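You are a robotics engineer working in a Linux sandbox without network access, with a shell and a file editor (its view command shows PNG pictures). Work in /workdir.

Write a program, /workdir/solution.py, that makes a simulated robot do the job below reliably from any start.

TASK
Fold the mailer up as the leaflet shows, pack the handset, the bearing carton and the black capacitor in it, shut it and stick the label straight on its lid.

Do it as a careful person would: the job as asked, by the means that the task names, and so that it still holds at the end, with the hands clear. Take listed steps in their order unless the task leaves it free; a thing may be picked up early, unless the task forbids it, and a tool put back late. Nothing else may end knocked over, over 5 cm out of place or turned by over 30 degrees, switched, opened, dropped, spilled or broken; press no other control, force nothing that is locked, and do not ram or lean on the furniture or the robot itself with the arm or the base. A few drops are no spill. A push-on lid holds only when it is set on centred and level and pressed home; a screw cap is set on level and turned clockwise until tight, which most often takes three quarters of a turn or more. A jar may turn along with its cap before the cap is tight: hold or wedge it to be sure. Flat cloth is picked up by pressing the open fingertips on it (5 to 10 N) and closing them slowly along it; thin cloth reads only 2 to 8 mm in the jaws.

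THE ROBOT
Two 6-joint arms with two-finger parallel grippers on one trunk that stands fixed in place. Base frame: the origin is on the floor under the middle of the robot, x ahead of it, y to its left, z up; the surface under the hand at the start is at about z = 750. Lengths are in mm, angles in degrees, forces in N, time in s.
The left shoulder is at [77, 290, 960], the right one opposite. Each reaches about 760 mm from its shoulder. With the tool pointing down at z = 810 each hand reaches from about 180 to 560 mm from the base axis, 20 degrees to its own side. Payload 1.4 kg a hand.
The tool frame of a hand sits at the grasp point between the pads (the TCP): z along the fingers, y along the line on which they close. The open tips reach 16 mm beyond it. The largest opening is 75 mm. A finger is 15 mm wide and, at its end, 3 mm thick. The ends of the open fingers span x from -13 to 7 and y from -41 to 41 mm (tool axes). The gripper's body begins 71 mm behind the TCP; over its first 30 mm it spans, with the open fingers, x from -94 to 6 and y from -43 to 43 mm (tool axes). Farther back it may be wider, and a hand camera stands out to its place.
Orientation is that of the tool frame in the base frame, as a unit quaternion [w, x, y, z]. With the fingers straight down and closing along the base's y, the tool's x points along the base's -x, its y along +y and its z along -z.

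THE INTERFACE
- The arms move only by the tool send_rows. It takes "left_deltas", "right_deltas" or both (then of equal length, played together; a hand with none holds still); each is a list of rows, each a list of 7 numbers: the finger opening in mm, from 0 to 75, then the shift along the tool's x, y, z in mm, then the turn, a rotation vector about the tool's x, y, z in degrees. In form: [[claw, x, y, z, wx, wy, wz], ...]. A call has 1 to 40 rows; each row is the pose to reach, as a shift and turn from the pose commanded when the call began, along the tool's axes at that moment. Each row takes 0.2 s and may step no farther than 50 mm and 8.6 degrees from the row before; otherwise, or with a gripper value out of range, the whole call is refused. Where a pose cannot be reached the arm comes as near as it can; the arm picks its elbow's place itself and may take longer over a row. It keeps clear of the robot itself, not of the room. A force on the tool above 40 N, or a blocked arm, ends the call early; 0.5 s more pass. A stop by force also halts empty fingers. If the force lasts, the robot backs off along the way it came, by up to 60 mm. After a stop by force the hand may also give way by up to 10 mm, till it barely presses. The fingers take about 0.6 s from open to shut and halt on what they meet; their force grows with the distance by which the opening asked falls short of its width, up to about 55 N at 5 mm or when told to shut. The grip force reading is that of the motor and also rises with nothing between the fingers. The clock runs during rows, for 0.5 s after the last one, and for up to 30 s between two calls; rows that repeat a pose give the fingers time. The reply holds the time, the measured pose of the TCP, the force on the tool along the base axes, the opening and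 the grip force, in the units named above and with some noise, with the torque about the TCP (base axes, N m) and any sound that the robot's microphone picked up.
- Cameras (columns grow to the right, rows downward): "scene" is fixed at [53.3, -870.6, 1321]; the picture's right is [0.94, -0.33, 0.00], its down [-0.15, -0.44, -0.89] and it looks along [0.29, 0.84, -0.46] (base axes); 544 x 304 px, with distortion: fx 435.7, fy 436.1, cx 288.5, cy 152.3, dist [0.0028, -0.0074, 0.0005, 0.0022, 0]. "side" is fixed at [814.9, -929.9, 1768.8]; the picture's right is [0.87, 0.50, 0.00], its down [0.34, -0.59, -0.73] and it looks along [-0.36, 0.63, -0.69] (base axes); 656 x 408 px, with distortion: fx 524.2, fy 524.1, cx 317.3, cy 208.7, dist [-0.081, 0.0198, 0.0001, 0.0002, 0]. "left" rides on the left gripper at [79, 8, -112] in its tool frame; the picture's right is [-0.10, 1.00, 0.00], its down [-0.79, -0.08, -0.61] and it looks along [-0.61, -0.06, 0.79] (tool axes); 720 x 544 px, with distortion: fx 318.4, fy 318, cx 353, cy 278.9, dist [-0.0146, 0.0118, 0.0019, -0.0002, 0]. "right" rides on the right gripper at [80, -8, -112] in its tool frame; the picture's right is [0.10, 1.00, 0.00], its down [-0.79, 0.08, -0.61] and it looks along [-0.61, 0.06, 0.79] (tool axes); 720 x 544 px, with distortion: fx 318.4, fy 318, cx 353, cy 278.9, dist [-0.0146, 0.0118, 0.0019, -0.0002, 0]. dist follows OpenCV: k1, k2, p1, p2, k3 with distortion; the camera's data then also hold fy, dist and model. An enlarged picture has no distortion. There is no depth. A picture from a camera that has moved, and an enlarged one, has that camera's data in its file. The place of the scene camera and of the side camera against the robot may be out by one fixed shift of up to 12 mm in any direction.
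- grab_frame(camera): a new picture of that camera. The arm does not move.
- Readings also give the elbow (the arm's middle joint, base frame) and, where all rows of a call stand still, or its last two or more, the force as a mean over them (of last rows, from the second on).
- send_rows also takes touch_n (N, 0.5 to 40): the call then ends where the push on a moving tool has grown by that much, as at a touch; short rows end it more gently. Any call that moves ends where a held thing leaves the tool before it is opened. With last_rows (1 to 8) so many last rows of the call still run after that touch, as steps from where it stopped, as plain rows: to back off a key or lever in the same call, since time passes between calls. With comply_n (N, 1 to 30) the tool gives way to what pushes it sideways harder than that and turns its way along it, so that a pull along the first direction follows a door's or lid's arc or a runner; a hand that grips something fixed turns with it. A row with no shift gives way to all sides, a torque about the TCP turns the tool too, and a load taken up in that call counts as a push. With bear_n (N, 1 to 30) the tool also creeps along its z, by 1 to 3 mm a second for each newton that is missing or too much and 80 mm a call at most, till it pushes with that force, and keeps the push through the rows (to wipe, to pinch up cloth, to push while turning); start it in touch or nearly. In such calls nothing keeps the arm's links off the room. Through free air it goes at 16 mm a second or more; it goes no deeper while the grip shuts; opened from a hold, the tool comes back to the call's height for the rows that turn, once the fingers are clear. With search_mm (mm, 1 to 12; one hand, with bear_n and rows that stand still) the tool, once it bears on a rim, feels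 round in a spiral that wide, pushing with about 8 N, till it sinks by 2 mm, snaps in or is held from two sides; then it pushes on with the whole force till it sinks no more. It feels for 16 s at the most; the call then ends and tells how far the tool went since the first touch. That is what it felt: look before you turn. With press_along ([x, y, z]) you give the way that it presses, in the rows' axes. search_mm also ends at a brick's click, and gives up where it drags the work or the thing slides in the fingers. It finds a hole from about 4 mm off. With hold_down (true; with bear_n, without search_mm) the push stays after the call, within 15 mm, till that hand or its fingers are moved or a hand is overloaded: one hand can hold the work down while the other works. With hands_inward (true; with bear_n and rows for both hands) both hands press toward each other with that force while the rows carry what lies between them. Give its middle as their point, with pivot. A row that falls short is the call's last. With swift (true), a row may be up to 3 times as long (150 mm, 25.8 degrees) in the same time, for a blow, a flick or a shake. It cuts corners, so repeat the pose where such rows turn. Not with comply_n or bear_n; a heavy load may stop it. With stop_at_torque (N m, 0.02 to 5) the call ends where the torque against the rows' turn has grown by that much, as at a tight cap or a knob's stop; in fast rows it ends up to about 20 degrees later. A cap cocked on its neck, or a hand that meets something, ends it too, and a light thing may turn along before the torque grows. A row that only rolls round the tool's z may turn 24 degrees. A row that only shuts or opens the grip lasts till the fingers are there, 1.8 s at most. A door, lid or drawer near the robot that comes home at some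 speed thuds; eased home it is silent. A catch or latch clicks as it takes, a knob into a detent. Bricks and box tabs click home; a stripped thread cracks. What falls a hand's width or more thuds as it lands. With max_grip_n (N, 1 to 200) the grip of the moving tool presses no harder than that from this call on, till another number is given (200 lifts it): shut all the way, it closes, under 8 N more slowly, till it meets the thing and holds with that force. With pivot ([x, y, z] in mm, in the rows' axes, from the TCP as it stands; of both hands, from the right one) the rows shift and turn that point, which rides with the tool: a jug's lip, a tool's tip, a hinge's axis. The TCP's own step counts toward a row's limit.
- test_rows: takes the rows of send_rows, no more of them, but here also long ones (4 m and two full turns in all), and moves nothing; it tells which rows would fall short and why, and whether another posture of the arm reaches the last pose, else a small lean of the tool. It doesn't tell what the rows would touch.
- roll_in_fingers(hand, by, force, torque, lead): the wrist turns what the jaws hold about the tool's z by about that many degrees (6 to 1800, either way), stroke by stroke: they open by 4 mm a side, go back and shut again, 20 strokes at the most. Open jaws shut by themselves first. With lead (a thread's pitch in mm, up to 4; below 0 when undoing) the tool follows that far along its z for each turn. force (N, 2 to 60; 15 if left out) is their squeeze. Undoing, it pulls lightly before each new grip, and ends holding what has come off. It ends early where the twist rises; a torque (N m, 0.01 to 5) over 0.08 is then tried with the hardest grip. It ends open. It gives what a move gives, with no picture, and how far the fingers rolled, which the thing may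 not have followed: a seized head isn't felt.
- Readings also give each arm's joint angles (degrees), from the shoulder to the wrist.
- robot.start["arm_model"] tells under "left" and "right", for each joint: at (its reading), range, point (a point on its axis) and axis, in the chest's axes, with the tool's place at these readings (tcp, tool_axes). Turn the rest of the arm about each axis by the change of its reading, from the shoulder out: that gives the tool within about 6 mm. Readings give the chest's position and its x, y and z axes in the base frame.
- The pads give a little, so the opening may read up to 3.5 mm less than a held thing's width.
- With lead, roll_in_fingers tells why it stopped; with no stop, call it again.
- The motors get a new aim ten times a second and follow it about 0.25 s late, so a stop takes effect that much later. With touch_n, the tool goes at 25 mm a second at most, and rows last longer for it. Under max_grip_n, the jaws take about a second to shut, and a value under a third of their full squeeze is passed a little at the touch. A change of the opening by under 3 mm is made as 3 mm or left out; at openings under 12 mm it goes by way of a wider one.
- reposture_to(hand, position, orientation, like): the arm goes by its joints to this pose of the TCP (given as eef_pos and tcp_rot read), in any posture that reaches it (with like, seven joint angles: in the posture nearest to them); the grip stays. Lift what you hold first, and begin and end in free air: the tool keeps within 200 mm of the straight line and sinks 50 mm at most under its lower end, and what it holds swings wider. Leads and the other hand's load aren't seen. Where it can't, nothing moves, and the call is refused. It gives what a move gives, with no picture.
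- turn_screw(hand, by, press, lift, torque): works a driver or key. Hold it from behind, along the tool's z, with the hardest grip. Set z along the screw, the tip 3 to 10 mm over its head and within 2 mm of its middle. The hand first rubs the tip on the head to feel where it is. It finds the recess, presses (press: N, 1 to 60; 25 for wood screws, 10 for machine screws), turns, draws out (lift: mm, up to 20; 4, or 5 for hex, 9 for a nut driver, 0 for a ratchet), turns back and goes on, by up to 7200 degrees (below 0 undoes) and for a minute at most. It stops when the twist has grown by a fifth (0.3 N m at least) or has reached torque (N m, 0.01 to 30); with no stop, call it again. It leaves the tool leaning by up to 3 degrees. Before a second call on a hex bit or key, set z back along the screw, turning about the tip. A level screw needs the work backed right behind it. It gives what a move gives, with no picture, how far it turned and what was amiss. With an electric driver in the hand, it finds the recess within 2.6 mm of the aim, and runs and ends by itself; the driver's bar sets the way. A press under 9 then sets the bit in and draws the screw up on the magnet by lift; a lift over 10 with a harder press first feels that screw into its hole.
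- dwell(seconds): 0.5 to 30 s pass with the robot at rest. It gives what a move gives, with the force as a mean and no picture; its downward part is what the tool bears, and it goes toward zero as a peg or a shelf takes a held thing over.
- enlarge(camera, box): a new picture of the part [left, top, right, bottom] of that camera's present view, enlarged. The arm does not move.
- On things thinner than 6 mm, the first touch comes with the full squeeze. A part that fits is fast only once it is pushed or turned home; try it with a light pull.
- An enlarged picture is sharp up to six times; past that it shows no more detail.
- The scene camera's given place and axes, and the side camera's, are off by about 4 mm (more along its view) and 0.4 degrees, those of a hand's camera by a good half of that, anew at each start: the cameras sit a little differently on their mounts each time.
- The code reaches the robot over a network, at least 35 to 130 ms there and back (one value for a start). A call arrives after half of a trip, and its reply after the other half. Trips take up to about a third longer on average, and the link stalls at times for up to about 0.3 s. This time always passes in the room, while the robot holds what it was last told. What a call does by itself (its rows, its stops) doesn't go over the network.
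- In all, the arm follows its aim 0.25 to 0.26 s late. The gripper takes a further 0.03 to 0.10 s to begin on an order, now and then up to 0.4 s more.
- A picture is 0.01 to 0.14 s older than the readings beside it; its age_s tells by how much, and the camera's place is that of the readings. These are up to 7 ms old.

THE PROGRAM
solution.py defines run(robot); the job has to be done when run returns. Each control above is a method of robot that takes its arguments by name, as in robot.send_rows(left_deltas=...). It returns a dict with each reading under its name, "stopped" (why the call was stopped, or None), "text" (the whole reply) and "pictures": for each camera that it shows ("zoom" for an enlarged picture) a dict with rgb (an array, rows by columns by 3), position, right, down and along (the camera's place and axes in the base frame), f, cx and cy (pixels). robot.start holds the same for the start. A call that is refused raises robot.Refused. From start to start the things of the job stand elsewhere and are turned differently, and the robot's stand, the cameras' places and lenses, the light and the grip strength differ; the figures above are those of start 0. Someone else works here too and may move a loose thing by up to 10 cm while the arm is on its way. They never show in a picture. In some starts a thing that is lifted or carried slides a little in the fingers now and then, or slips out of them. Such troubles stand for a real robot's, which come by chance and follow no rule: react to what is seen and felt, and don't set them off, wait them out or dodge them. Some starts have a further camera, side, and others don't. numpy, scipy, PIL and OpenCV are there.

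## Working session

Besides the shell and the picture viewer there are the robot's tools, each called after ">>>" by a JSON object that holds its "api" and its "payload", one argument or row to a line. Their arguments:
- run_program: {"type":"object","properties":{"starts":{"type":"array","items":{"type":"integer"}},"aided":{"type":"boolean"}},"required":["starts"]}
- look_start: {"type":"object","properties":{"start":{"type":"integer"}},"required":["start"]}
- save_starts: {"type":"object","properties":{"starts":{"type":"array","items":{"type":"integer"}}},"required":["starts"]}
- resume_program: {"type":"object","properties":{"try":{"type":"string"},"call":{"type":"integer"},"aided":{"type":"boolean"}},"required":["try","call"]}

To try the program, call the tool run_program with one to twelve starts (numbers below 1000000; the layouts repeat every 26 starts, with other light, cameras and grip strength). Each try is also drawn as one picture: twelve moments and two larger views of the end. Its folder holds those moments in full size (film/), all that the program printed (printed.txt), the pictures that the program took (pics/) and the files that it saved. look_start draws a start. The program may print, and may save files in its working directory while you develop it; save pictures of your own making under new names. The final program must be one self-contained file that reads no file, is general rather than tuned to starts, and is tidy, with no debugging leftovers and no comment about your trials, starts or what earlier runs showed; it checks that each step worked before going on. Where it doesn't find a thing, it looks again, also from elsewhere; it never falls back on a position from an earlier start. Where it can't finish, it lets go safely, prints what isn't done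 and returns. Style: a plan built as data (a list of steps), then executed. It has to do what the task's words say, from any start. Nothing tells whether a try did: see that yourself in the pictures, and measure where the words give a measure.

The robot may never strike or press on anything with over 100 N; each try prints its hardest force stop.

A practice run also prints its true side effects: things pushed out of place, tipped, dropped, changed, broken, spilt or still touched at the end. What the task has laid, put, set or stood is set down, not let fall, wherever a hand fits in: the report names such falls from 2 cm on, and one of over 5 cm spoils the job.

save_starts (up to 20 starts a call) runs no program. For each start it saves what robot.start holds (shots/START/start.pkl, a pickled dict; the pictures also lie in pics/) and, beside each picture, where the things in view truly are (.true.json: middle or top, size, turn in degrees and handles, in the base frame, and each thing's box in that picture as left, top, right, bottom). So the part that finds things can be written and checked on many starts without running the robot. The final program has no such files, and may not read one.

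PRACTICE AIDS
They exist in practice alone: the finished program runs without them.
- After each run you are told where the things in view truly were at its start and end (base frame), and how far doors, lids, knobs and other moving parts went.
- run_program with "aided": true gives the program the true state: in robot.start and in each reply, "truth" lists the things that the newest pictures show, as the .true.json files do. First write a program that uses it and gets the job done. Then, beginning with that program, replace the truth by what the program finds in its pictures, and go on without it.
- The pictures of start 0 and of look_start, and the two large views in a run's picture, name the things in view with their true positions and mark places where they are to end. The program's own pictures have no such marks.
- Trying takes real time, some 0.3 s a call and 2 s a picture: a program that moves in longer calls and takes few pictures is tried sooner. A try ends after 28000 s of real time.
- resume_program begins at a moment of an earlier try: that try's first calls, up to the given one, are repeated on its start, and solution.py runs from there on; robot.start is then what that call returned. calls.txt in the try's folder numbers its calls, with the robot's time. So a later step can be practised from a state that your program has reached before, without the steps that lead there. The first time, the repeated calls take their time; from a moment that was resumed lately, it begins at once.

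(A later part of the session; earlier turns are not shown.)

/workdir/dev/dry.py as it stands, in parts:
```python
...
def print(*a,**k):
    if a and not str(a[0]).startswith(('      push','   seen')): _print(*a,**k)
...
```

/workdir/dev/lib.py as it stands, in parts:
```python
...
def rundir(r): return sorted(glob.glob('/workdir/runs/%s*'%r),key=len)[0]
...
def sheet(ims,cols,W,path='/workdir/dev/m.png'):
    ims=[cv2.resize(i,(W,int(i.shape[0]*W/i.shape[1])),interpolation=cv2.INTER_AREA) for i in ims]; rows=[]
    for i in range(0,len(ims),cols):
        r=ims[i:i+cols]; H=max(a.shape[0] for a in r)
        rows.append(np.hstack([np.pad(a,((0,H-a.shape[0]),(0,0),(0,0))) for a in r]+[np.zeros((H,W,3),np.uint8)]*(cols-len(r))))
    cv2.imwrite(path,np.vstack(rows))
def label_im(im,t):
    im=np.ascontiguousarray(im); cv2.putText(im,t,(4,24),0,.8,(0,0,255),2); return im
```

```bash
cd /workdir && grep -n -i -E "open\(|pickle|imwrite|debug|trial|earlier|truth|TODO|XXX|\bstart [0-9]|run [0-9]|sleep" solution.py | head -20; echo ---; grep -n "print(" solution.py; echo ---; awk 'length>140 {print FILENAME": "FNR": "length}' solution.py; python3 -m pyflakes solution.py 2>&1 | head; sed -n 1,40p solution.py
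```

```text
---
2303:def footprint(name, T):
2389:        points = footprint(name, T)[:, :2]
2414:    return [name for name, T in cell.items.items() if spots.query(footprint(name, T)[:, :2])[0].min() < 15]
2423:    return apply(inv(cell.mailer.floor), footprint(name, cell.items[name]))[:, :2]
2868:            print(f'Trying to {stage.job}: {trouble}')
2880:            print('Not done: ' + '; '.join(later.job for later in PLAN[number:]) + '.')
2883:        print('The mailer is folded, packed, shut and labelled.')
---
solution.py: 2684: 141
python3.13: No module named pyflakes
"""Fold the mailer, pack it, shut it and label it.

The arms are first calibrated against the flat blank. Every crease is then folded well past
its place, so that it springs back to where it belongs and no hand has to hold it there.
Lengths are in mm, angles in degrees, forces in N; a pose is a 4 x 4 matrix in the base frame.
"""
import re
from collections import namedtuple
from contextlib import suppress
from copy import copy
from functools import lru_cache, partial
from itertools import product

import cv2
import numpy as np
from scipy.ndimage import map_coordinates
from scipy.optimize import least_squares
from scipy.spatial import ConvexHull, cKDTree
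from scipy.spatial.transform import Rotation


class Trouble(Exception):
    """A step did not work."""


class OutOfReach(Trouble):
    """The robot would not make a move."""


class Slip(Trouble):
    """A move ended because what was between the fingers gave way or left them."""


# ---------------------------------------------------------------------------- geometry

DOWN = np.diag([-1.0, 1.0, -1.0])
UP = np.array([0.0, 0.0, 1.0])
ZERO = np.zeros(3)
NOTHING = np.zeros((0, 3))
```

```bash
cd /workdir && cat > dev/e78.py <<'EOF'
exec(open('/workdir/dev/lib.py').read())
import os
out=[]
for d in sys.argv[1:]:
    d=rundir(d)
    num=lambda f:int(os.path.basename(f).split('_')[0])
    fs=sorted(glob.glob(d+'/pics/*.png'),key=num)
    ns={num(f) for f in fs}
    lefts=[f for f in fs if 'left' in f]
    lone=[f for f in lefts if num(f)+1 not in ns and num(f)-1 not in ns and num(f)>500]
    print(d,[num(f) for f in lone])
    for f in lone:
        if 780<num(f)<1000: out.append(label_im(cv2.imread(f),d[-3:]+':%d'%num(f)))
sheet(out,5,300,'dev/m.png')
EOF
python3 dev/e78.py 119_start431 119_start438; grep -n -i -E "left the tool|thud" runs/119_start431/calls.txt runs/119_start432/calls.txt runs/119_start438/calls.txt | cut -c1-300
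```

```text
/workdir/runs/119_start431 [620, 623, 658, 670, 677, 680, 707, 713, 716, 751, 764, 771, 774, 802, 807, 810, 852, 855, 886, 1189, 1196]
/workdir/runs/119_start438 [701, 704, 733, 744, 751, 754, 787, 801, 808, 811, 855, 858, 890, 1189, 1197, 1202]
```

View /workdir/dev/m.png

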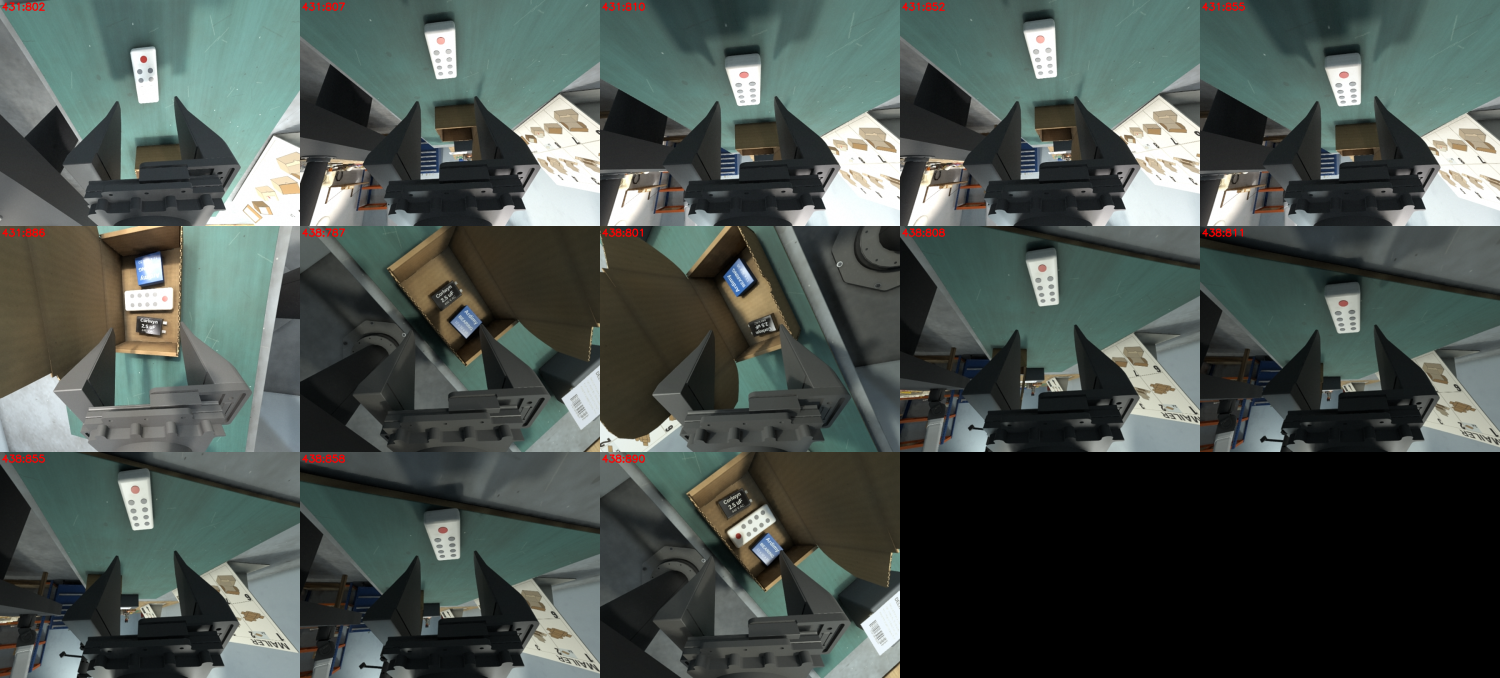

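```bash
cd /workdir && head -5 runs/119_start431/calls.txt; ls runs/119_start431; sed -n 2290,2560p solution.py
```

```text
1 0.5 s test_rows
2 3.3 s send_rows
3 3.5 s test_rows
4 5.1 s send_rows
5 5.5 s test_rows
calls.txt
film
film.png
pics
printed.txt
solution.py
    watch(cell, side)
    cell.look(HANDS, {f'{side} outer': 3, f'{side} inner': 8, 'back': 2, 'lid': 3}, HELD_DOWN)


# ---------------------------------------------------------------------------- packing

# Where an item is set down in the box, and the y to which it is then slid: by the walls the open hand has no room.
PLACES = {'bearing carton': (-5, -14, -46), 'black capacitor': (-4, 17, 49), 'handset': (1, 5, 5)}
ITEM_GRIP = 11
OVER_WALL, OVER_ITEMS = 85, 32
UNDER_LID = (30, 36)      # the leans with which the hand clears the upright lid


def footprint(name, T):
    length, width, _ = ITEMS[name][0]
    return apply(T, block_cloud((-length / 2, length / 2), (-width / 2, width / 2), (0, 0), 8))


def plan_transfer(cell, name, start, place, lift, leans=range(-30, 41, 6)):
    """The left hand's poses above and at an item's start, and above and at its place."""
    (length, width, _), _ = ITEMS[name]
    turns = [pose(rotation=rz(angle)) for angle in range(0, 360, 90 if length == width else 180)]
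    grips = list(product(leans, (0, -length / 8, length / 8)))
    options = [(start @ turn_ @ grip, place @ pose(rotation=rz(flip)) @ grip)
               for lean, shift in grips for grip in [standing((shift, 0, 4), aim(0, lean, 0))]
               for turn_, flip in product(turns, (0, 180))]
    penalties = np.repeat([abs(lean) / 20 + abs(shift) / 4 for lean, shift in grips], len(options) // len(grips))
    return cell.choose('left', options, lambda option, k: raised(option[k // 2], lift * (1 - k % 2)),
                       [cell.obstacles('left', without=(name,))] * 4, [width + 30, width + 30, width, width + 4], penalties=penalties)


def find_again(cell, name):
    """Look for an item from where the hand is, and else from above its surroundings."""
    views = [cell.view('left')]
    if not (track_item(cell, name, views) or spot_item(cell, name, views)):
        spots = cell.items[name][:2, 3] + [(0, 0), (60, 80), (0, -100), (-60, 100), (100, 0)]
        if not any(track_item(cell, name, views[-1:]) or spot_item(cell, name, views) for views in views_from_above(cell, 'left', spots)):
            raise Trouble(f'the {name} is not to be seen')


def set_down(cell, T):
    cell.glide('left', [raised(T, 24)])
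    cell.settle('left')
    cell.glide('left', [raised(T, -3)], speed=30, wait=0.2)
    if cell.miss('left')[2] < -12:
        raise Trouble('the item does not get down to its place')


def home_in(cell, name, place, lift):
    """Bring the open hand close over an item, looking at it on the way; gives the poses of its transfer."""
    for _ in range(5):
        start = cell.items[name]
        poses = plan_transfer(cell, name, start, place, lift)
        follow = lambda T: cell.items[name] @ inv(start) @ T
        for height in (OVER_WALL, OVER_ITEMS):
            cell.travel('left', raised(follow(poses[1]), height), ITEMS[name][0][1] + 26)
            find_again(cell, name)
            if max(gap(start, cell.items[name])) > 12:
                break
        else:
            return *map(follow, poses[:2]), *poses[2:]
    raise Trouble(f'the {name} does not stay where it is seen')


def transfer(cell, name, place, lift):
    """Pick an item up and set it down in a place."""
    arm, size = cell.arms['left'], ITEMS[name][0]
    park(cell, 'right')
    poses = home_in(cell, name, place, lift)
    cell.travel('left', raised(poses[1], OVER_ITEMS))
    cell.glide('left', [raised(poses[1], 3)])
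    cell.settle('left')
    cell.glide('left', [poses[1]])
    if abs(cell.grip('left', 0, ITEM_GRIP, 1.6) - size[1] + 1) > 4:
        raise Trouble(f'the {name} is not in the fingers')
    arm.carries(solid_of(size, cell.items[name]))
    try:
        cell.glide('left', [raised(poses[1], OVER_ITEMS)], ZERO, 100)
        (cell.approach if lift == OVER_WALL else cell.travel)('left', poses[2], speed=140, without=(name,))
        cell.settle('left', 2, 1)
        set_down(cell, poses[3])
        cell.items[name] = place
    except Trouble:
        if arm.width > size[1] - 6:
            cell.travel('left', raised(poses[1], OVER_ITEMS), speed=140, without=(name,))
            set_down(cell, poses[1])
        raise
    finally:
        arm.load = ()
    cell.grip('left', size[1] + 6)
    cell.glide('left', [raised(poses[3], OVER_WALL)], ZERO, 90)


def set_aside(cell, name, beside=NOTHING):
    """Take an item to a free place on the board, where it lies well for packing."""
    things = cKDTree(np.vstack([cell.obstacles('left', without=(name, 'other hand')), beside])[:, :2])
    places = [pose((x, y, BOARD_Z), rz(yaw)) for x, y, yaw in product(range(260, 561, 15), range(100, 501, 15), range(0, 180, 30))]

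    def cost(T):
        points = footprint(name, T)[:, :2]
        room = min(things.query(points)[0].min(), 15 + min(points[:, 0].min() - cell.edge, cell.end - points[:, 1].max()), 38)
        return abs(T[:2, 3] - (410, 300)).sum() / 20 + abs(yaw_of(T) - 90) / 10 - room if room > 20 else np.inf

    for place in sorted((T for T in places if cost(T) < np.inf), key=cost)[:60]:
        if possible(plan_transfer, cell, name, place, place, OVER_WALL, UNDER_LID[1:]) \
                and possible(plan_transfer, cell, name, cell.items[name], place, OVER_ITEMS):
            transfer(cell, name, place, OVER_ITEMS)
            cell.grip('left', ITEMS[name][0][1] + 26)
            return find_again(cell, name)
    raise Trouble(f'there is no free place for the {name}')


def work_area(cell):
    """Where the blank is to be tipped and folded, and where the open lid would hinder the hand from picking."""
    floor = cell.mailer.floor
    if not ready_to_tip(cell, floor):
        floor = lying(cell.edge + 97, floor[1, 3], -11)
    x, y, _ = packing_place(cell)
    floors = (floor, drawn_in(cell) @ pose((12, 6, 0)) @ floor, lying(*work_place(cell)))
    return np.vstack([Mailer(T).cloud() for T in floors] + [block_cloud((x - 30, x + 160), (y, y + 195), (BOARD_Z, BOARD_Z), 12)])


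def in_the_way(cell, area):
    spots = cKDTree(area[:, :2])
    return [name for name, T in cell.items.items() if spots.query(footprint(name, T)[:, :2])[0].min() < 15]


def clear_space(cell):
    for name in in_the_way(cell, work_area(cell)):
        set_aside(cell, name, work_area(cell))


def in_box_frame(cell, name):
    return apply(inv(cell.mailer.floor), footprint(name, cell.items[name]))[:, :2]


def packed(cell, name):
    """Whether an item was last seen on the box's floor, clear of where the lid's flaps go in."""
    return (abs(in_box_frame(cell, name)).max(0) < (60, 79)).all()


def still_to_slide(cell, name):
    _, first, last = PLACES[name]
    return np.sign(last - first) * (last - in_box_frame(cell, name)[:, 1].mean()) > 5


def look_into_box(cell, name):
    middle = cell.mailer.point('floor', 0, 0, CARD / 2)
    cell.travel('left', cell.vantage('left', middle, 260, heading=cell.mailer.yaw(), lean=10), 75)
    views = [cell.view('left')]
    floor = partial(covers, cell.mailer.floor, (112, 160), margin=0)
    if not (track_item(cell, name, views) or spot_item(cell, name, views, floor, middle[2])):
        find_again(cell, name)
        raise Trouble(f'the {name} is not in the box')


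def put_in(cell, name):
    """Set an item down in the box; one that lies awkwardly is first turned on the board."""
    if not packed(cell, name):
        place = cell.mailer.floor @ pose((*PLACES[name][:2], CARD / 2))
        if not possible(plan_transfer, cell, name, cell.items[name], place, OVER_WALL):
            set_aside(cell, name)
        transfer(cell, name, place, OVER_WALL)
        look_into_box(cell, name)


def slide_over(cell, name):
    """Push an item toward its side wall with the shut fingertips."""
    goal = PLACES[name][2]
    s = np.sign(goal)
    for _ in range(3):
        points = in_box_frame(cell, name)
        (x, y), side = points.mean(0), s * (s * points[:, 1]).min()
        if not still_to_slide(cell, name):
            return
        tips = [cell.mailer.point('floor', x + 3, at_y, 5) for at_y in (side - 13 * s, side + goal - y - 4 * s)]
        rotations = [aim(cell.mailer.yaw(), lean, 0) for lean in range(18, 43, 6)]
        above, beside, pushed = cell.choose('left', rotations, lambda R, k: raised(standing(tips[k // 2], R), OVER_WALL * (k == 0)),
                                            [cell.obstacles('left', without=(name,))] * 3)
        cell.travel('left', above, 0)
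        cell.glide('left', [raised(beside, 22)])
        cell.settle('left', 2, 1)
        cell.glide('left', [beside, pushed], speed=40)
        cell.settle('left', 2, 1)
        cell.glide('left', [beside, above], ZERO, 90)
        cell.items[name] = pose((goal - y) * cell.mailer.floor[:3, 1]) @ cell.items[name]
        look_into_box(cell, name)


# ---------------------------------------------------------------------------- shutting the lid

LID_PARTS = {'back': 2, 'lid': 4, 'tuck': 4, 'left wing': 4, 'right wing': 4}
FLAPS = {'tuck': ([(276, -38)], 60, 48), 'left wing': ([(180, 118)], 92, 85), 'right wing': ([(180, -118)], 92, 85)}
FLAP_LEANS = (30, 45, 57, 70, 82)


def look_at_box(cell):
    for hand in HANDS:
        watch(cell, hand)
    cell.look(HANDS, {'front': 2} | LID_PARTS, (12, 12, 0.3, 0.2, 0.2, 6))


def hold_lid(cell, hand, panel):
    """Steady the upright lid, through its flat wing or by its folded tuck, and press the box onto the board."""
    s, opening = SIGN[hand], 36 if panel == 'tuck' else 58
    if panel == 'tuck':
        bends = cell.mailer.angles['tuck'] - np.array([0, 8, 16])
        grip = pinch_poses(cell, hand, 'tuck', (253, 15 * s), [cell.mailer], 180 + s * np.arange(0, 51, 10), list(bends),
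                           opening=opening)[1]
    else:
        bends = [95 - cell.mailer.angles['back']]
        grip = pinch_poses(cell, hand, 'lid', (180, 74 * s), [cell.mailer], -s * np.arange(90, 141, 10), bends, opening=opening,
                           through=(panel,))[1]
        cell.mailer = cell.mailer.folded({'lid': bends[0]})
    pinch(cell, hand, grip, opening)
    cell.grip(hand, 0, 45)
    cell.glide(hand, [grip], -9 * UP)
    cell.look(HANDS, LID_PARTS, (3, 3, 1, 1, 1, 2))


def fold_flap(cell, hand, flap):
    """Fold a flap of the lid over till it stays where it will go into the box."""
    fold_over(cell, hand, flap, *FLAPS[flap], LID_PARTS, 110, rotations=leaning(cell, FLAP_LEANS))


def release_lid(cell, hand):
    cell.glide(hand, [cell.arms[hand].target()], ZERO)
    let_go(cell, hand, 30, 85)
    watch(cell, hand, 110)
    cell.look(HANDS, LID_PARTS)


LID_MOMENT = 150                        # N mm
LID_SPOT, TUCK_SPOT = 180, 272          # near its hinge, the push on the lid also presses the box onto the board
AJAR, DIPPED, SHUT = 54, 68, 91         # the lid before and after the tuck's edge passes the front wall, and home
TUCKED = 114


def tuck_poses(cell, hand, box):
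    """How to push the tuck in under the lid that stands ajar; the last state is that after the lid has dipped."""
    states = stages(box, 'tuck', TUCKED, 15)
    states.append(states[-1].folded({'lid': DIPPED}))
    spots = [(TUCK_SPOT - 14 * (state is states[-1]), 10 * SIGN[hand]) for state in states]
    forces = push_forces(states, 'tuck', spots[0])
    return sweep_poses(cell, hand, 'tuck', spots, states, forces, leaning(cell, (30, 45, 57))), forces, states


def plan_shutting(cell):
    """Which hand presses the lid down and how; the other one first keeps the box from sliding along, then tucks."""
    box = cell.mailer
    ajar = box.folded({'lid': max(AJAR, box.angles['lid'] + 2)})
    states = stages(box, 'lid', ajar.angles['lid'], 15) + [ajar.folded({'lid': lid, 'tuck': 100}) for lid in (DIPPED, SHUT)]
    places = [np.interp(state.angles['lid'], (0, AJAR), (210, LID_SPOT)) for state in states]
    forces = [state.poses['lid'][:3, 2] * LID_MOMENT / (x - 118) for state, x in zip(states, places)]
    for hand in nearer_first(box.floor[:3, 3]):
        other, s = OTHER[hand], SIGN[hand]
        with suppress(Trouble):
            tucking = swept_by(cell, other, tuck_poses(cell, other, ajar)[0])
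            poses = sweep_poses(cell, hand, 'lid', [(x, 10 * s) for x in places], states, forces, beside=tucking)[:-2]
            stop = sweep_poses(cell, other, 'front', (-102, -18 * s), [ajar], [ZERO], leaning(cell, (45, 57, 70)),
                               beside=swept_by(cell, hand, poses))
            return hand, poses, forces[:-2], stop, ajar
    raise Trouble('the hands have no room to shut the lid')


def look_at_lid(cell):
    cell.look(HANDS, {'lid': 6, 'tuck': 8, 'front': 2, 'back': 1}, (6, 6, 0.5, 1, 1, 3))


def turn_on(cell, hand, panel, angle, force):
    """Turn a panel further with the fingertips that rest on it."""
```

>>> {"api": "run_program", "payload": {
  "starts": [443,444,445,446,447,448,449,450,451,452,453,454]
}}

```text
start 443: the program ran to its end; ended at 1097 s after 1195 calls; force stops 0; side effects: none; picture: runs/120_start443/film.png
truly, at the start (base frame, mm): mailer middle [387.0, -48.0, 763.0], turned -90.0 degrees; handset middle [478.0, 202.0, 770.0], turned -55.0 degrees; mailer inside top [391.0, -48.0, 764.0], turned -90.0 degrees; bearing carton middle [275.0, 178.0, 770.0], turned 119.0 degrees; black capacitor middle [408.0, 295.0, 771.0], turned 101.0 degrees; label middle [427.0, -368.0, 837.0], turned -90.0 degrees; label feeder middle [460.0, -368.0, 799.0], turned -90.0 degrees; mailer right inner wall middle [387.0, -231.0, 763.0], turned to -0.0 degrees (shut 90.0, open 0.0); mailer right wall top middle [387.0, -198.0, 763.0], turned to -0.0 degrees (shut 90.0, open 0.0); mailer right front ear middle [301.0, -156.0, 763.0], turned to -0.0 degrees (shut 90.0, open 0.0); mailer right outer wall middle [387.0, -165.0, 763.0], turned to 0.0 degrees (shut 90.0, open 0.0); mailer right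 back ear middle [472.0, -156.0, 763.0], turned to 0.0 degrees (shut 90.0, open 0.0); new armature middle [519.0, -760.0, 828.0], turned -90.0 degrees; mailer left inner wall middle [387.0, 135.0, 763.0], turned to -0.0 degrees (shut 90.0, open 0.0); mailer front wall middle [300.0, -48.0, 763.0], turned to 0.0 degrees (shut 90.0, open 0.0)
truly, at the end (base frame, mm): mailer middle [438.0, 20.0, 763.0], turned -88.0 degrees; handset middle [440.0, 23.0, 772.0], turned -88.0 degrees; mailer inside top [442.0, 20.0, 764.0], turned -88.0 degrees; bearing carton middle [440.0, -25.0, 772.0], turned -172.0 degrees; black capacitor middle [436.0, 67.0, 773.0], turned 174.0 degrees; label middle [440.0, 1.0, 824.0], turned -89.0 degrees; label feeder middle [460.0, -368.0, 799.0], turned -90.0 degrees; mailer left wall top middle [435.0, 103.0, 825.0], turned to 87.7 degrees (shut 90.0, open 0.0); mailer left front ear middle [404.0, 102.0, 793.0], turned to 89.5 degrees (shut 90.0, open 0.0); mailer left outer wall middle [435.0, 106.0, 794.0], turned to 89.6 degrees (shut 90.0, open 0.0); mailer left inner wall middle [436.0, 100.0, 795.0], turned to 91.6 degrees (shut 90.0, open 0.0); mailer left lid wing middle [435.0, 96.0, 800.0], turned to 92.6 degrees (shut 90.0, open 0.0); mailer left back ear middle [466.0, 104.0, 792.0], turned to 89.5 degrees (shut 90.0, open 0.0); mailer right wall top middle [441.0, -64.0, 825.0], turned to 87.7 degrees (shut 90.0, open 0.0); mailer right front ear middle [410.0, -65.0, 793.0], turned to 89.5 degrees (shut 90.0, open 0.0); mailer right outer wall middle [441.0, -66.0, 794.0], turned to 89.6 degrees (shut 90.0, open 0.0)
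truly, parts that move: mailer right inner wall turns from 90 (shut) to 0 (open) degrees: -0 at the start, -0 to 107.8 on the way, 92 at the end; mailer right wall top turns from 90 (shut) to 0 (open) degrees: -0 at the start, -0 to 100.7 on the way, 87.7 at the end; mailer right front ear turns from 90 (shut) to 0 (open) degrees: -0 at the start, -1.3 to 152.2 on the way, 89.5 at the end; mailer right outer wall turns from 90 (shut) to 0 (open) degrees: 0 at the start, 0 to 90.4 on the way, 89.6 at the end; mailer right back ear turns from 90 (shut) to 0 (open) degrees: 0 at the start, -3.9 to 149.6 on the way, 89.5 at the end; mailer left inner wall turns from 90 (shut) to 0 (open) degrees: -0 at the start, -0 to 105.6 on the way, 91.6 at the end; mailer front wall turns from 90 (shut) to 0 (open) degrees: 0 at the start, -5.5 to 142.9 on the way, 89.4 at the end; mailer right lid wing turns from 90 (shut) to 0 (open) degrees: 0 at the start, 0 to 152.8 on the way, 88.6 at the end
The mailer is folded, packed, shut and labelled.

start 444: the program ran to its end; ended at 1030 s after 1215 calls; force stops 0; side effects: none; picture: runs/120_start444/film.png
truly, at the start (base frame, mm): mailer middle [437.0, 60.0, 763.0], turned -90.0 degrees; handset middle [535.0, 362.0, 770.0], turned 74.0 degrees; mailer inside top [441.0, 60.0, 764.0], turned -90.0 degrees; bearing carton middle [411.0, 329.0, 770.0], turned -4.0 degrees; black capacitor middle [346.0, 245.0, 771.0], turned -116.0 degrees; label middle [477.0, -260.0, 837.0], turned -90.0 degrees; mailer right front ear middle [352.0, -48.0, 763.0], turned to -0.0 degrees (shut 90.0, open 0.0); mailer left inner wall middle [437.0, 243.0, 763.0], turned to -0.0 degrees (shut 90.0, open 0.0);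 mailer left wall top middle [437.0, 210.0, 763.0], turned to -0.0 degrees (shut 90.0, open 0.0); mailer left front ear middle [352.0, 168.0, 763.0], turned to -0.0 degrees (shut 90.0, open 0.0); mailer front wall middle [350.0, 60.0, 763.0], turned to 0.0 degrees (shut 90.0, open 0.0); mailer left outer wall middle [437.0, 177.0, 763.0], turned to 0.0 degrees (shut 90.0, open 0.0); mailer right outer wall middle [437.0, -57.0, 763.0], turned to 0.0 degrees (shut 90.0, open 0.0); mailer right wall top middle [437.0, -90.0, 763.0], turned to -0.0 degrees (shut 90.0, open 0.0); mailer right inner wall middle [437.0, -123.0, 763.0], turned to -0.0 degrees (shut 90.0, open 0.0); mailer left back ear middle [522.0, 168.0, 763.0], turned to 0.0 degrees (shut 90.0, open 0.0)
truly, at the end (base frame, mm): mailer middle [428.0, -3.0, 763.0], turned -88.0 degrees; handset middle [424.0, 1.0, 772.0], turned 92.0 degrees; mailer inside top [432.0, -3.0, 764.0], turned -88.0 degrees; bearing carton middle [430.0, -48.0, 772.0], turned 10.0 degrees; black capacitor middle [413.0, 45.0, 773.0], turned 176.0 degrees; label middle [426.0, -21.0, 824.0], turned -88.0 degrees; label feeder middle [510.0, -260.0, 799.0], turned -90.0 degrees; mailer right wall top middle [431.0, -87.0, 825.0], turned to 87.7 degrees (shut 90.0, open 0.0); mailer left wall top middle [425.0, 81.0, 825.0], turned to 87.6 degrees (shut 90.0, open 0.0); mailer right front ear middle [399.0, -88.0, 793.0], turned to 89.5 degrees (shut 90.0, open 0.0); mailer left front ear middle [393.0, 80.0, 793.0], turned to 89.5 degrees (shut 90.0, open 0.0); mailer right outer wall middle [431.0, -89.0, 794.0], turned to 89.6 degrees (shut 90.0, open 0.0); mailer left outer wall middle [425.0, 83.0, 794.0], turned to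 89.6 degrees (shut 90.0, open 0.0); mailer right inner wall middle [431.0, -84.0, 795.0], turned to 92.0 degrees (shut 90.0, open 0.0); mailer left inner wall middle [425.0, 78.0, 795.0], turned to 91.8 degrees (shut 90.0, open 0.0); mailer right lid wing middle [430.0, -80.0, 800.0], turned to 90.3 degrees (shut 90.0, open 0.0)
truly, parts that move: mailer right front ear turns from 90 (shut) to 0 (open) degrees: -0 at the start, -1 to 151.9 on the way, 89.5 at the end; mailer left inner wall turns from 90 (shut) to 0 (open) degrees: -0 at the start, -0 to 107.9 on the way, 91.8 at the end; mailer left wall top turns from 90 (shut) to 0 (open) degrees: -0 at the start, -0 to 102 on the way, 87.6 at the end; mailer left front ear turns from 90 (shut) to 0 (open) degrees: -0 at the start, -6 to 152.5 on the way, 89.5 at the end; mailer front wall turns from 90 (shut) to 0 (open) degrees: 0 at the start, -7.1 to 142.9 on the way, 89.3 at the end; mailer left outer wall turns from 90 (shut) to 0 (open) degrees: 0 at the start, -0.3 to 90.4 on the way, 89.6 at the end; mailer right outer wall turns from 90 (shut) to 0 (open) degrees: 0 at the start, 0 to 90.4 on the way, 89.6 at the end; mailer right wall top turns from 90 (shut) to 0 (open) degrees: -0 at the start, -0 to 100.7 on the way, 87.7 at the end
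The mailer is folded, packed, shut and labelled.

start 445: the program ran to its end; ended at 1035 s after 1184 calls; force stops 0; side effects: none; picture: runs/120_start445/film.png
truly, at the start (base frame, mm): mailer middle [337.0, -40.0, 763.0], turned -90.0 degrees; handset middle [355.0, 317.0, 770.0], turned -95.0 degrees; mailer inside top [341.0, -40.0, 764.0], turned -90.0 degrees; bearing carton middle [239.0, 178.0, 770.0], turned 86.0 degrees; black capacitor middle [239.0, 320.0, 771.0], turned -56.0 degrees; label middle [377.0, -360.0, 837.0], turned -90.0 degrees; mailer front wall middle [250.0, -40.0, 763.0], turned to 0.0 degrees (shut 90.0, open 0.0); mailer left inner wall middle [337.0, 143.0, 763.0], turned to -0.0 degrees (shut 90.0, open 0.0); mailer left wall top middle [337.0, 110.0, 763.0], turned to -0.0 degrees (shut 90.0, open 0.0); mailer right front ear middle [252.0, -148.0, 763.0], turned to -0.0 degrees (shut 90.0, open 0.0); mailer left front ear middle [252.0, 68.0, 763.0], turned to -0.0 degrees (shut 90.0, open 0.0); mailer right outer wall middle [337.0, -157.0, 763.0], turned to 0.0 degrees (shut 90.0, open 0.0); mailer left outer wall middle [337.0, 77.0, 763.0], turned to 0.0 degrees (shut 90.0, open 0.0); mailer back wall middle [424.0, -40.0, 763.0], turned to -0.0 degrees (shut 90.0, open 0.0); mailer right wall top middle [337.0, -190.0, 763.0], turned to -0.0 degrees (shut 90.0, open 0.0); packing board middle [419.0, -40.0, 756.0], turned -90.0 degrees
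truly, at the end (base frame, mm): mailer middle [435.0, 27.0, 763.0], turned -89.0 degrees; handset middle [439.0, 29.0, 772.0], turned -90.0 degrees; mailer inside top [439.0, 27.0, 764.0], turned -89.0 degrees; bearing carton middle [436.0, -18.0, 772.0], turned -173.0 degrees; black capacitor middle [432.0, 74.0, 773.0], turned 174.0 degrees; label middle [439.0, 12.0, 824.0], turned -89.0 degrees; label feeder middle [410.0, -360.0, 799.0], turned -90.0 degrees; mailer left wall top middle [434.0, 111.0, 825.0], turned to 87.7 degrees (shut 90.0, open 0.0); mailer left front ear middle [403.0, 111.0, 793.0], turned to 89.5 degrees (shut 90.0, open 0.0); mailer left outer wall middle [434.0, 113.0, 794.0], turned to 89.6 degrees (shut 90.0, open 0.0); mailer left inner wall middle [434.0, 108.0, 795.0], turned to 91.7 degrees (shut 90.0, open 0.0); mailer left lid wing middle [434.0, 104.0, 800.0], turned to 91.5 degrees (shut 90.0, open 0.0); mailer left back ear middle [465.0, 111.0, 792.0], turned to 89.5 degrees (shut 90.0, open 0.0); mailer right wall top middle [436.0, -56.0, 825.0], turned to 88.4 degrees (shut 90.0, open 0.0); mailer right front ear middle [405.0, -57.0, 793.0], turned to 89.5 degrees (shut 90.0, open 0.0); mailer right outer wall middle [436.0, -59.0, 794.0], turned to 89.6 degrees (shut 90.0, open 0.0)
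truly, parts that move: mailer front wall turns from 90 (shut) to 0 (open) degrees: 0 at the start, -5.8 to 142.7 on the way, 89.4 at the end; mailer left inner wall turns from 90 (shut) to 0 (open) degrees: -0 at the start, -0 to 106.8 on the way, 91.7 at the end; mailer left wall top turns from 90 (shut) to 0 (open) degrees: -0 at the start, -0 to 100.3 on the way, 87.7 at the end; mailer right front ear turns from 90 (shut) to 0 (open) degrees: -0 at the start, -0.9 to 155.3 on the way, 89.5 at the end; mailer left front ear turns from 90 (shut) to 0 (open) degrees: -0 at the start, -5.7 to 154.8 on the way, 89.5 at the end; mailer right outer wall turns from 90 (shut) to 0 (open) degrees: 0 at the start, 0 to 90.4 on the way, 89.6 at the end; mailer left outer wall turns from 90 (shut) to 0 (open) degrees: 0 at the start, -0.1 to 90.5 on the way, 89.6 at the end; mailer back wall turns from 90 (shut) to 0 (open) degrees: -0 at the start, -0 to 135 on the way, 90.7 at the end
The mailer is folded, packed, shut and labelled.

start 446: the program ran to its end; ended at 1087 s after 1145 calls; force stops 0; side effects: none; picture: runs/120_start446/film.png
truly, at the start (base frame, mm): mailer middle [437.0, 10.0, 763.0], turned -90.0 degrees; handset middle [420.0, 396.0, 770.0], turned -44.0 degrees; mailer inside top [441.0, 10.0, 764.0], turned -90.0 degrees; bearing carton middle [320.0, 214.0, 770.0], turned 106.0 degrees; black capacitor middle [486.0, 304.0, 771.0], turned -36.0 degrees; label middle [477.0, -310.0, 837.0], turned -90.0 degrees; mailer left front ear middle [352.0, 118.0, 763.0], turned to -0.0 degrees (shut 90.0, open 0.0); mailer left wall top middle [437.0, 160.0, 763.0], turned to -0.0 degrees (shut 90.0, open 0.0); mailer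 left inner wall middle [437.0, 193.0, 763.0], turned to -0.0 degrees (shut 90.0, open 0.0); mailer left outer wall middle [437.0, 127.0, 763.0], turned to 0.0 degrees (shut 90.0, open 0.0); mailer front wall middle [350.0, 10.0, 763.0], turned to 0.0 degrees (shut 90.0, open 0.0); label feeder middle [510.0, -310.0, 799.0], turned -90.0 degrees; mailer left back ear middle [522.0, 118.0, 763.0], turned to 0.0 degrees (shut 90.0, open 0.0); mailer right front ear middle [352.0, -98.0, 763.0], turned to -0.0 degrees (shut 90.0, open 0.0); mailer right inner wall middle [437.0, -173.0, 763.0], turned to -0.0 degrees (shut 90.0, open 0.0); mailer back wall middle [524.0, 10.0, 763.0], turned to -0.0 degrees (shut 90.0, open 0.0)
truly, at the end (base frame, mm): mailer middle [428.0, 2.0, 763.0], turned -89.0 degrees; handset middle [427.0, 8.0, 772.0], turned -90.0 degrees; mailer inside top [432.0, 2.0, 764.0], turned -89.0 degrees; bearing carton middle [428.0, -42.0, 772.0], turned -174.0 degrees; black capacitor middle [432.0, 52.0, 773.0], turned -7.0 degrees; label middle [424.0, -19.0, 824.0], turned -89.0 degrees; label feeder middle [511.0, -310.0, 799.0], turned -90.0 degrees; mailer right wall top middle [429.0, -82.0, 825.0], turned to 87.4 degrees (shut 90.0, open 0.0); mailer left wall top middle [427.0, 86.0, 825.0], turned to 87.5 degrees (shut 90.0, open 0.0); mailer right front ear middle [398.0, -82.0, 793.0], turned to 89.5 degrees (shut 90.0, open 0.0); mailer left front ear middle [396.0, 85.0, 793.0], turned to 89.5 degrees (shut 90.0, open 0.0); mailer right outer wall middle [429.0, -84.0, 794.0], turned to 89.6 degrees (shut 90.0, open 0.0); mailer left outer wall middle [427.0, 88.0, 794.0], turned to 89.6 degrees (shut 90.0, open 0.0); mailer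 right inner wall middle [429.0, -79.0, 795.0], turned to 92.2 degrees (shut 90.0, open 0.0); mailer left inner wall middle [427.0, 83.0, 795.0], turned to 91.8 degrees (shut 90.0, open 0.0); mailer right lid wing middle [429.0, -76.0, 800.0], turned to 89.5 degrees (shut 90.0, open 0.0)
truly, parts that move: mailer left front ear turns from 90 (shut) to 0 (open) degrees: -0 at the start, -5.4 to 149.9 on the way, 89.5 at the end; mailer left wall top turns from 90 (shut) to 0 (open) degrees: -0 at the start, -0 to 102.2 on the way, 87.5 at the end; mailer left inner wall turns from 90 (shut) to 0 (open) degrees: -0 at the start, -0 to 108.2 on the way, 91.8 at the end; mailer left outer wall turns from 90 (shut) to 0 (open) degrees: 0 at the start, -0.4 to 90.4 on the way, 89.6 at the end; mailer front wall turns from 90 (shut) to 0 (open) degrees: 0 at the start, -5.7 to 142.4 on the way, 89.4 at the end; mailer left back ear turns from 90 (shut) to 0 (open) degrees: 0 at the start, -16 to 151.3 on the way, 89.5 at the end; mailer right front ear turns from 90 (shut) to 0 (open) degrees: -0 at the start, -1.5 to 152.1 on the way, 89.5 at the end; mailer right inner wall turns from 90 (shut) to 0 (open) degrees: -0 at the start, -0 to 107.9 on the way, 92.2 at the end
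The mailer is folded, packed, shut and labelled.

start 447: the program ran to its end; ended at 1024 s after 1178 calls; force stops 0; side effects: none; picture: runs/120_start447/film.png
truly, at the start (base frame, mm): mailer middle [387.0, -90.0, 763.0], turned -90.0 degrees; handset middle [264.0, 234.0, 770.0], turned -167.0 degrees; mailer inside top [391.0, -90.0, 764.0], turned -90.0 degrees; bearing carton middle [278.0, 113.0, 770.0], turned 102.0 degrees; black capacitor middle [389.0, 249.0, 771.0], turned 103.0 degrees; label middle [427.0, -410.0, 837.0], turned -90.0 degrees; mailer left front ear middle [302.0, 18.0, 763.0], turned to -0.0 degrees (shut 90.0, open 0.0); mailer front wall middle [300.0, -90.0, 763.0], turned to 0.0 degrees (shut 90.0, open 0.0); mailer right front ear middle [302.0, -198.0, 763.0], turned to -0.0 degrees (shut 90.0, open 0.0); mailer right outer wall middle [387.0, -207.0, 763.0], turned to 0.0 degrees (shut 90.0, open 0.0); mailer left inner wall middle [387.0, 93.0, 763.0], turned to -0.0 degrees (shut 90.0, open 0.0); mailer left wall top middle [387.0, 60.0, 763.0], turned to -0.0 degrees (shut 90.0, open 0.0); mailer left outer wall middle [387.0, 27.0, 763.0], turned to 0.0 degrees (shut 90.0, open 0.0); mailer right wall top middle [387.0, -240.0, 763.0], turned to -0.0 degrees (shut 90.0, open 0.0); mailer right inner wall middle [387.0, -273.0, 763.0], turned to -0.0 degrees (shut 90.0, open 0.0); mailer back wall middle [474.0, -90.0, 763.0], turned to -0.0 degrees (shut 90.0, open 0.0)
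truly, at the end (base frame, mm): mailer middle [431.0, -20.0, 763.0], turned -94.0 degrees; handset middle [431.0, -16.0, 772.0], turned -95.0 degrees; mailer inside top [435.0, -20.0, 764.0], turned -94.0 degrees; bearing carton middle [424.0, -68.0, 772.0], turned 91.0 degrees; black capacitor middle [428.0, 28.0, 773.0], turned 170.0 degrees; label middle [429.0, -36.0, 824.0], turned -93.0 degrees; label feeder middle [460.0, -410.0, 799.0], turned -90.0 degrees; mailer right wall top middle [425.0, -104.0, 825.0], turned to 87.7 degrees (shut 90.0, open 0.0); mailer right front ear middle [394.0, -102.0, 793.0], turned to 89.5 degrees (shut 90.0, open 0.0); mailer right outer wall middle [425.0, -106.0, 794.0], turned to 89.6 degrees (shut 90.0, open 0.0); mailer right inner wall middle [425.0, -101.0, 795.0], turned to 92.0 degrees (shut 90.0, open 0.0); mailer right lid wing middle [426.0, -98.0, 800.0], turned to 88.6 degrees (shut 90.0, open 0.0); mailer left wall top middle [436.0, 63.0, 825.0], turned to 87.7 degrees (shut 90.0, open 0.0); mailer right back ear middle [456.0, -106.0, 792.0], turned to 89.5 degrees (shut 90.0, open 0.0); mailer left front ear middle [405.0, 65.0, 793.0], turned to 89.5 degrees (shut 90.0, open 0.0); mailer left outer wall middle [436.0, 66.0, 794.0], turned to 89.6 degrees (shut 90.0, open 0.0)
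truly, parts that move: mailer left front ear turns from 90 (shut) to 0 (open) degrees: -0 at the start, -6.4 to 151.8 on the way, 89.5 at the end; mailer front wall turns from 90 (shut) to 0 (open) degrees: 0 at the start, -5.3 to 143.7 on the way, 89.4 at the end; mailer right front ear turns from 90 (shut) to 0 (open) degrees: -0 at the start, -1.6 to 153.5 on the way, 89.5 at the end; mailer right outer wall turns from 90 (shut) to 0 (open) degrees: 0 at the start, 0 to 90.4 on the way, 89.6 at the end; mailer left inner wall turns from 90 (shut) to 0 (open) degrees: -0 at the start, -0 to 107.8 on the way, 91.6 at the end; mailer left wall top turns from 90 (shut) to 0 (open) degrees: -0 at the start, -0 to 102.5 on the way, 87.7 at the end; mailer left outer wall turns from 90 (shut) to 0 (open) degrees: 0 at the start, -0.1 to 90.4 on the way, 89.6 at the end; mailer right wall top turns from 90 (shut) to 0 (open) degrees: -0 at the start, -0 to 101 on the way, 87.7 at the end
The mailer is folded, packed, shut and labelled.

start 448: the program ran to its end; ended at 1145 s after 1249 calls; force stops 0; side effects: none; picture: runs/120_start448/film.png
truly, at the start (base frame, mm): mailer middle [387.0, 60.0, 763.0], turned -90.0 degrees; handset middle [479.0, 408.0, 770.0], turned -83.0 degrees; mailer inside top [391.0, 60.0, 764.0], turned -90.0 degrees; bearing carton middle [259.0, 366.0, 770.0], turned -27.0 degrees; black capacitor middle [326.0, 442.0, 771.0], turned 18.0 degrees; label middle [427.0, -260.0, 837.0], turned -90.0 degrees; mailer right front ear middle [302.0, -48.0, 763.0], turned to -0.0 degrees (shut 90.0, open 0.0); mailer front wall middle [300.0, 60.0, 763.0], turned to 0.0 degrees (shut 90.0, open 0.0); mailer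 right outer wall middle [387.0, -57.0, 763.0], turned to 0.0 degrees (shut 90.0, open 0.0); mailer right wall top middle [387.0, -90.0, 763.0], turned to -0.0 degrees (shut 90.0, open 0.0); mailer right inner wall middle [387.0, -123.0, 763.0], turned to -0.0 degrees (shut 90.0, open 0.0); mailer left front ear middle [302.0, 168.0, 763.0], turned to -0.0 degrees (shut 90.0, open 0.0); mailer left inner wall middle [387.0, 243.0, 763.0], turned to -0.0 degrees (shut 90.0, open 0.0); mailer left wall top middle [387.0, 210.0, 763.0], turned to -0.0 degrees (shut 90.0, open 0.0); mailer right back ear middle [472.0, -48.0, 763.0], turned to 0.0 degrees (shut 90.0, open 0.0); mailer left outer wall middle [387.0, 177.0, 763.0], turned to 0.0 degrees (shut 90.0, open 0.0)
truly, at the end (base frame, mm): mailer middle [436.0, 11.0, 763.0], turned -87.0 degrees; handset middle [439.0, 12.0, 772.0], turned -88.0 degrees; mailer inside top [440.0, 11.0, 764.0], turned -87.0 degrees; bearing carton middle [435.0, -37.0, 772.0], turned 10.0 degrees; black capacitor middle [433.0, 58.0, 773.0], turned -4.0 degrees; label middle [436.0, -7.0, 824.0], turned -88.0 degrees; label feeder middle [460.0, -260.0, 799.0], turned -90.0 degrees; mailer left wall top middle [432.0, 95.0, 825.0], turned to 87.4 degrees (shut 90.0, open 0.0); new armature middle [519.0, -660.0, 828.0], turned -90.0 degrees; mailer right wall top middle [439.0, -73.0, 825.0], turned to 87.4 degrees (shut 90.0, open 0.0); mailer left front ear middle [400.0, 93.0, 793.0], turned to 89.5 degrees (shut 90.0, open 0.0); mailer left outer wall middle [432.0, 97.0, 794.0], turned to 89.6 degrees (shut 90.0, open 0.0); mailer right front ear middle [408.0, -74.0, 793.0], turned to 89.5 degrees (shut 90.0, open 0.0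); mailer left inner wall middle [432.0, 92.0, 795.0], turned to 91.9 degrees (shut 90.0, open 0.0); mailer left lid wing middle [432.0, 88.0, 800.0], turned to 92.0 degrees (shut 90.0, open 0.0); mailer right outer wall middle [439.0, -75.0, 794.0], turned to 89.6 degrees (shut 90.0, open 0.0)
truly, parts that move: mailer right front ear turns from 90 (shut) to 0 (open) degrees: -0 at the start, -1.4 to 149.4 on the way, 89.5 at the end; mailer front wall turns from 90 (shut) to 0 (open) degrees: 0 at the start, -5.1 to 142.8 on the way, 89.4 at the end; mailer right outer wall turns from 90 (shut) to 0 (open) degrees: 0 at the start, 0 to 90.4 on the way, 89.6 at the end; mailer right wall top turns from 90 (shut) to 0 (open) degrees: -0 at the start, -0 to 100.7 on the way, 87.4 at the end; mailer right inner wall turns from 90 (shut) to 0 (open) degrees: -0 at the start, -0 to 108.5 on the way, 92.3 at the end; mailer left front ear turns from 90 (shut) to 0 (open) degrees: -0 at the start, -5.9 to 151.4 on the way, 89.5 at the end; mailer left inner wall turns from 90 (shut) to 0 (open) degrees: -0 at the start, -0 to 108.1 on the way, 91.9 at the end; mailer left wall top turns from 90 (shut) to 0 (open) degrees: -0 at the start, -0 to 102.7 on the way, 87.4 at the end
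The mailer is folded, packed, shut and labelled.

start 449: the program ran to its end; ended at 1106 s after 1220 calls; force stops 0; side effects: none; picture: runs/120_start449/film.png
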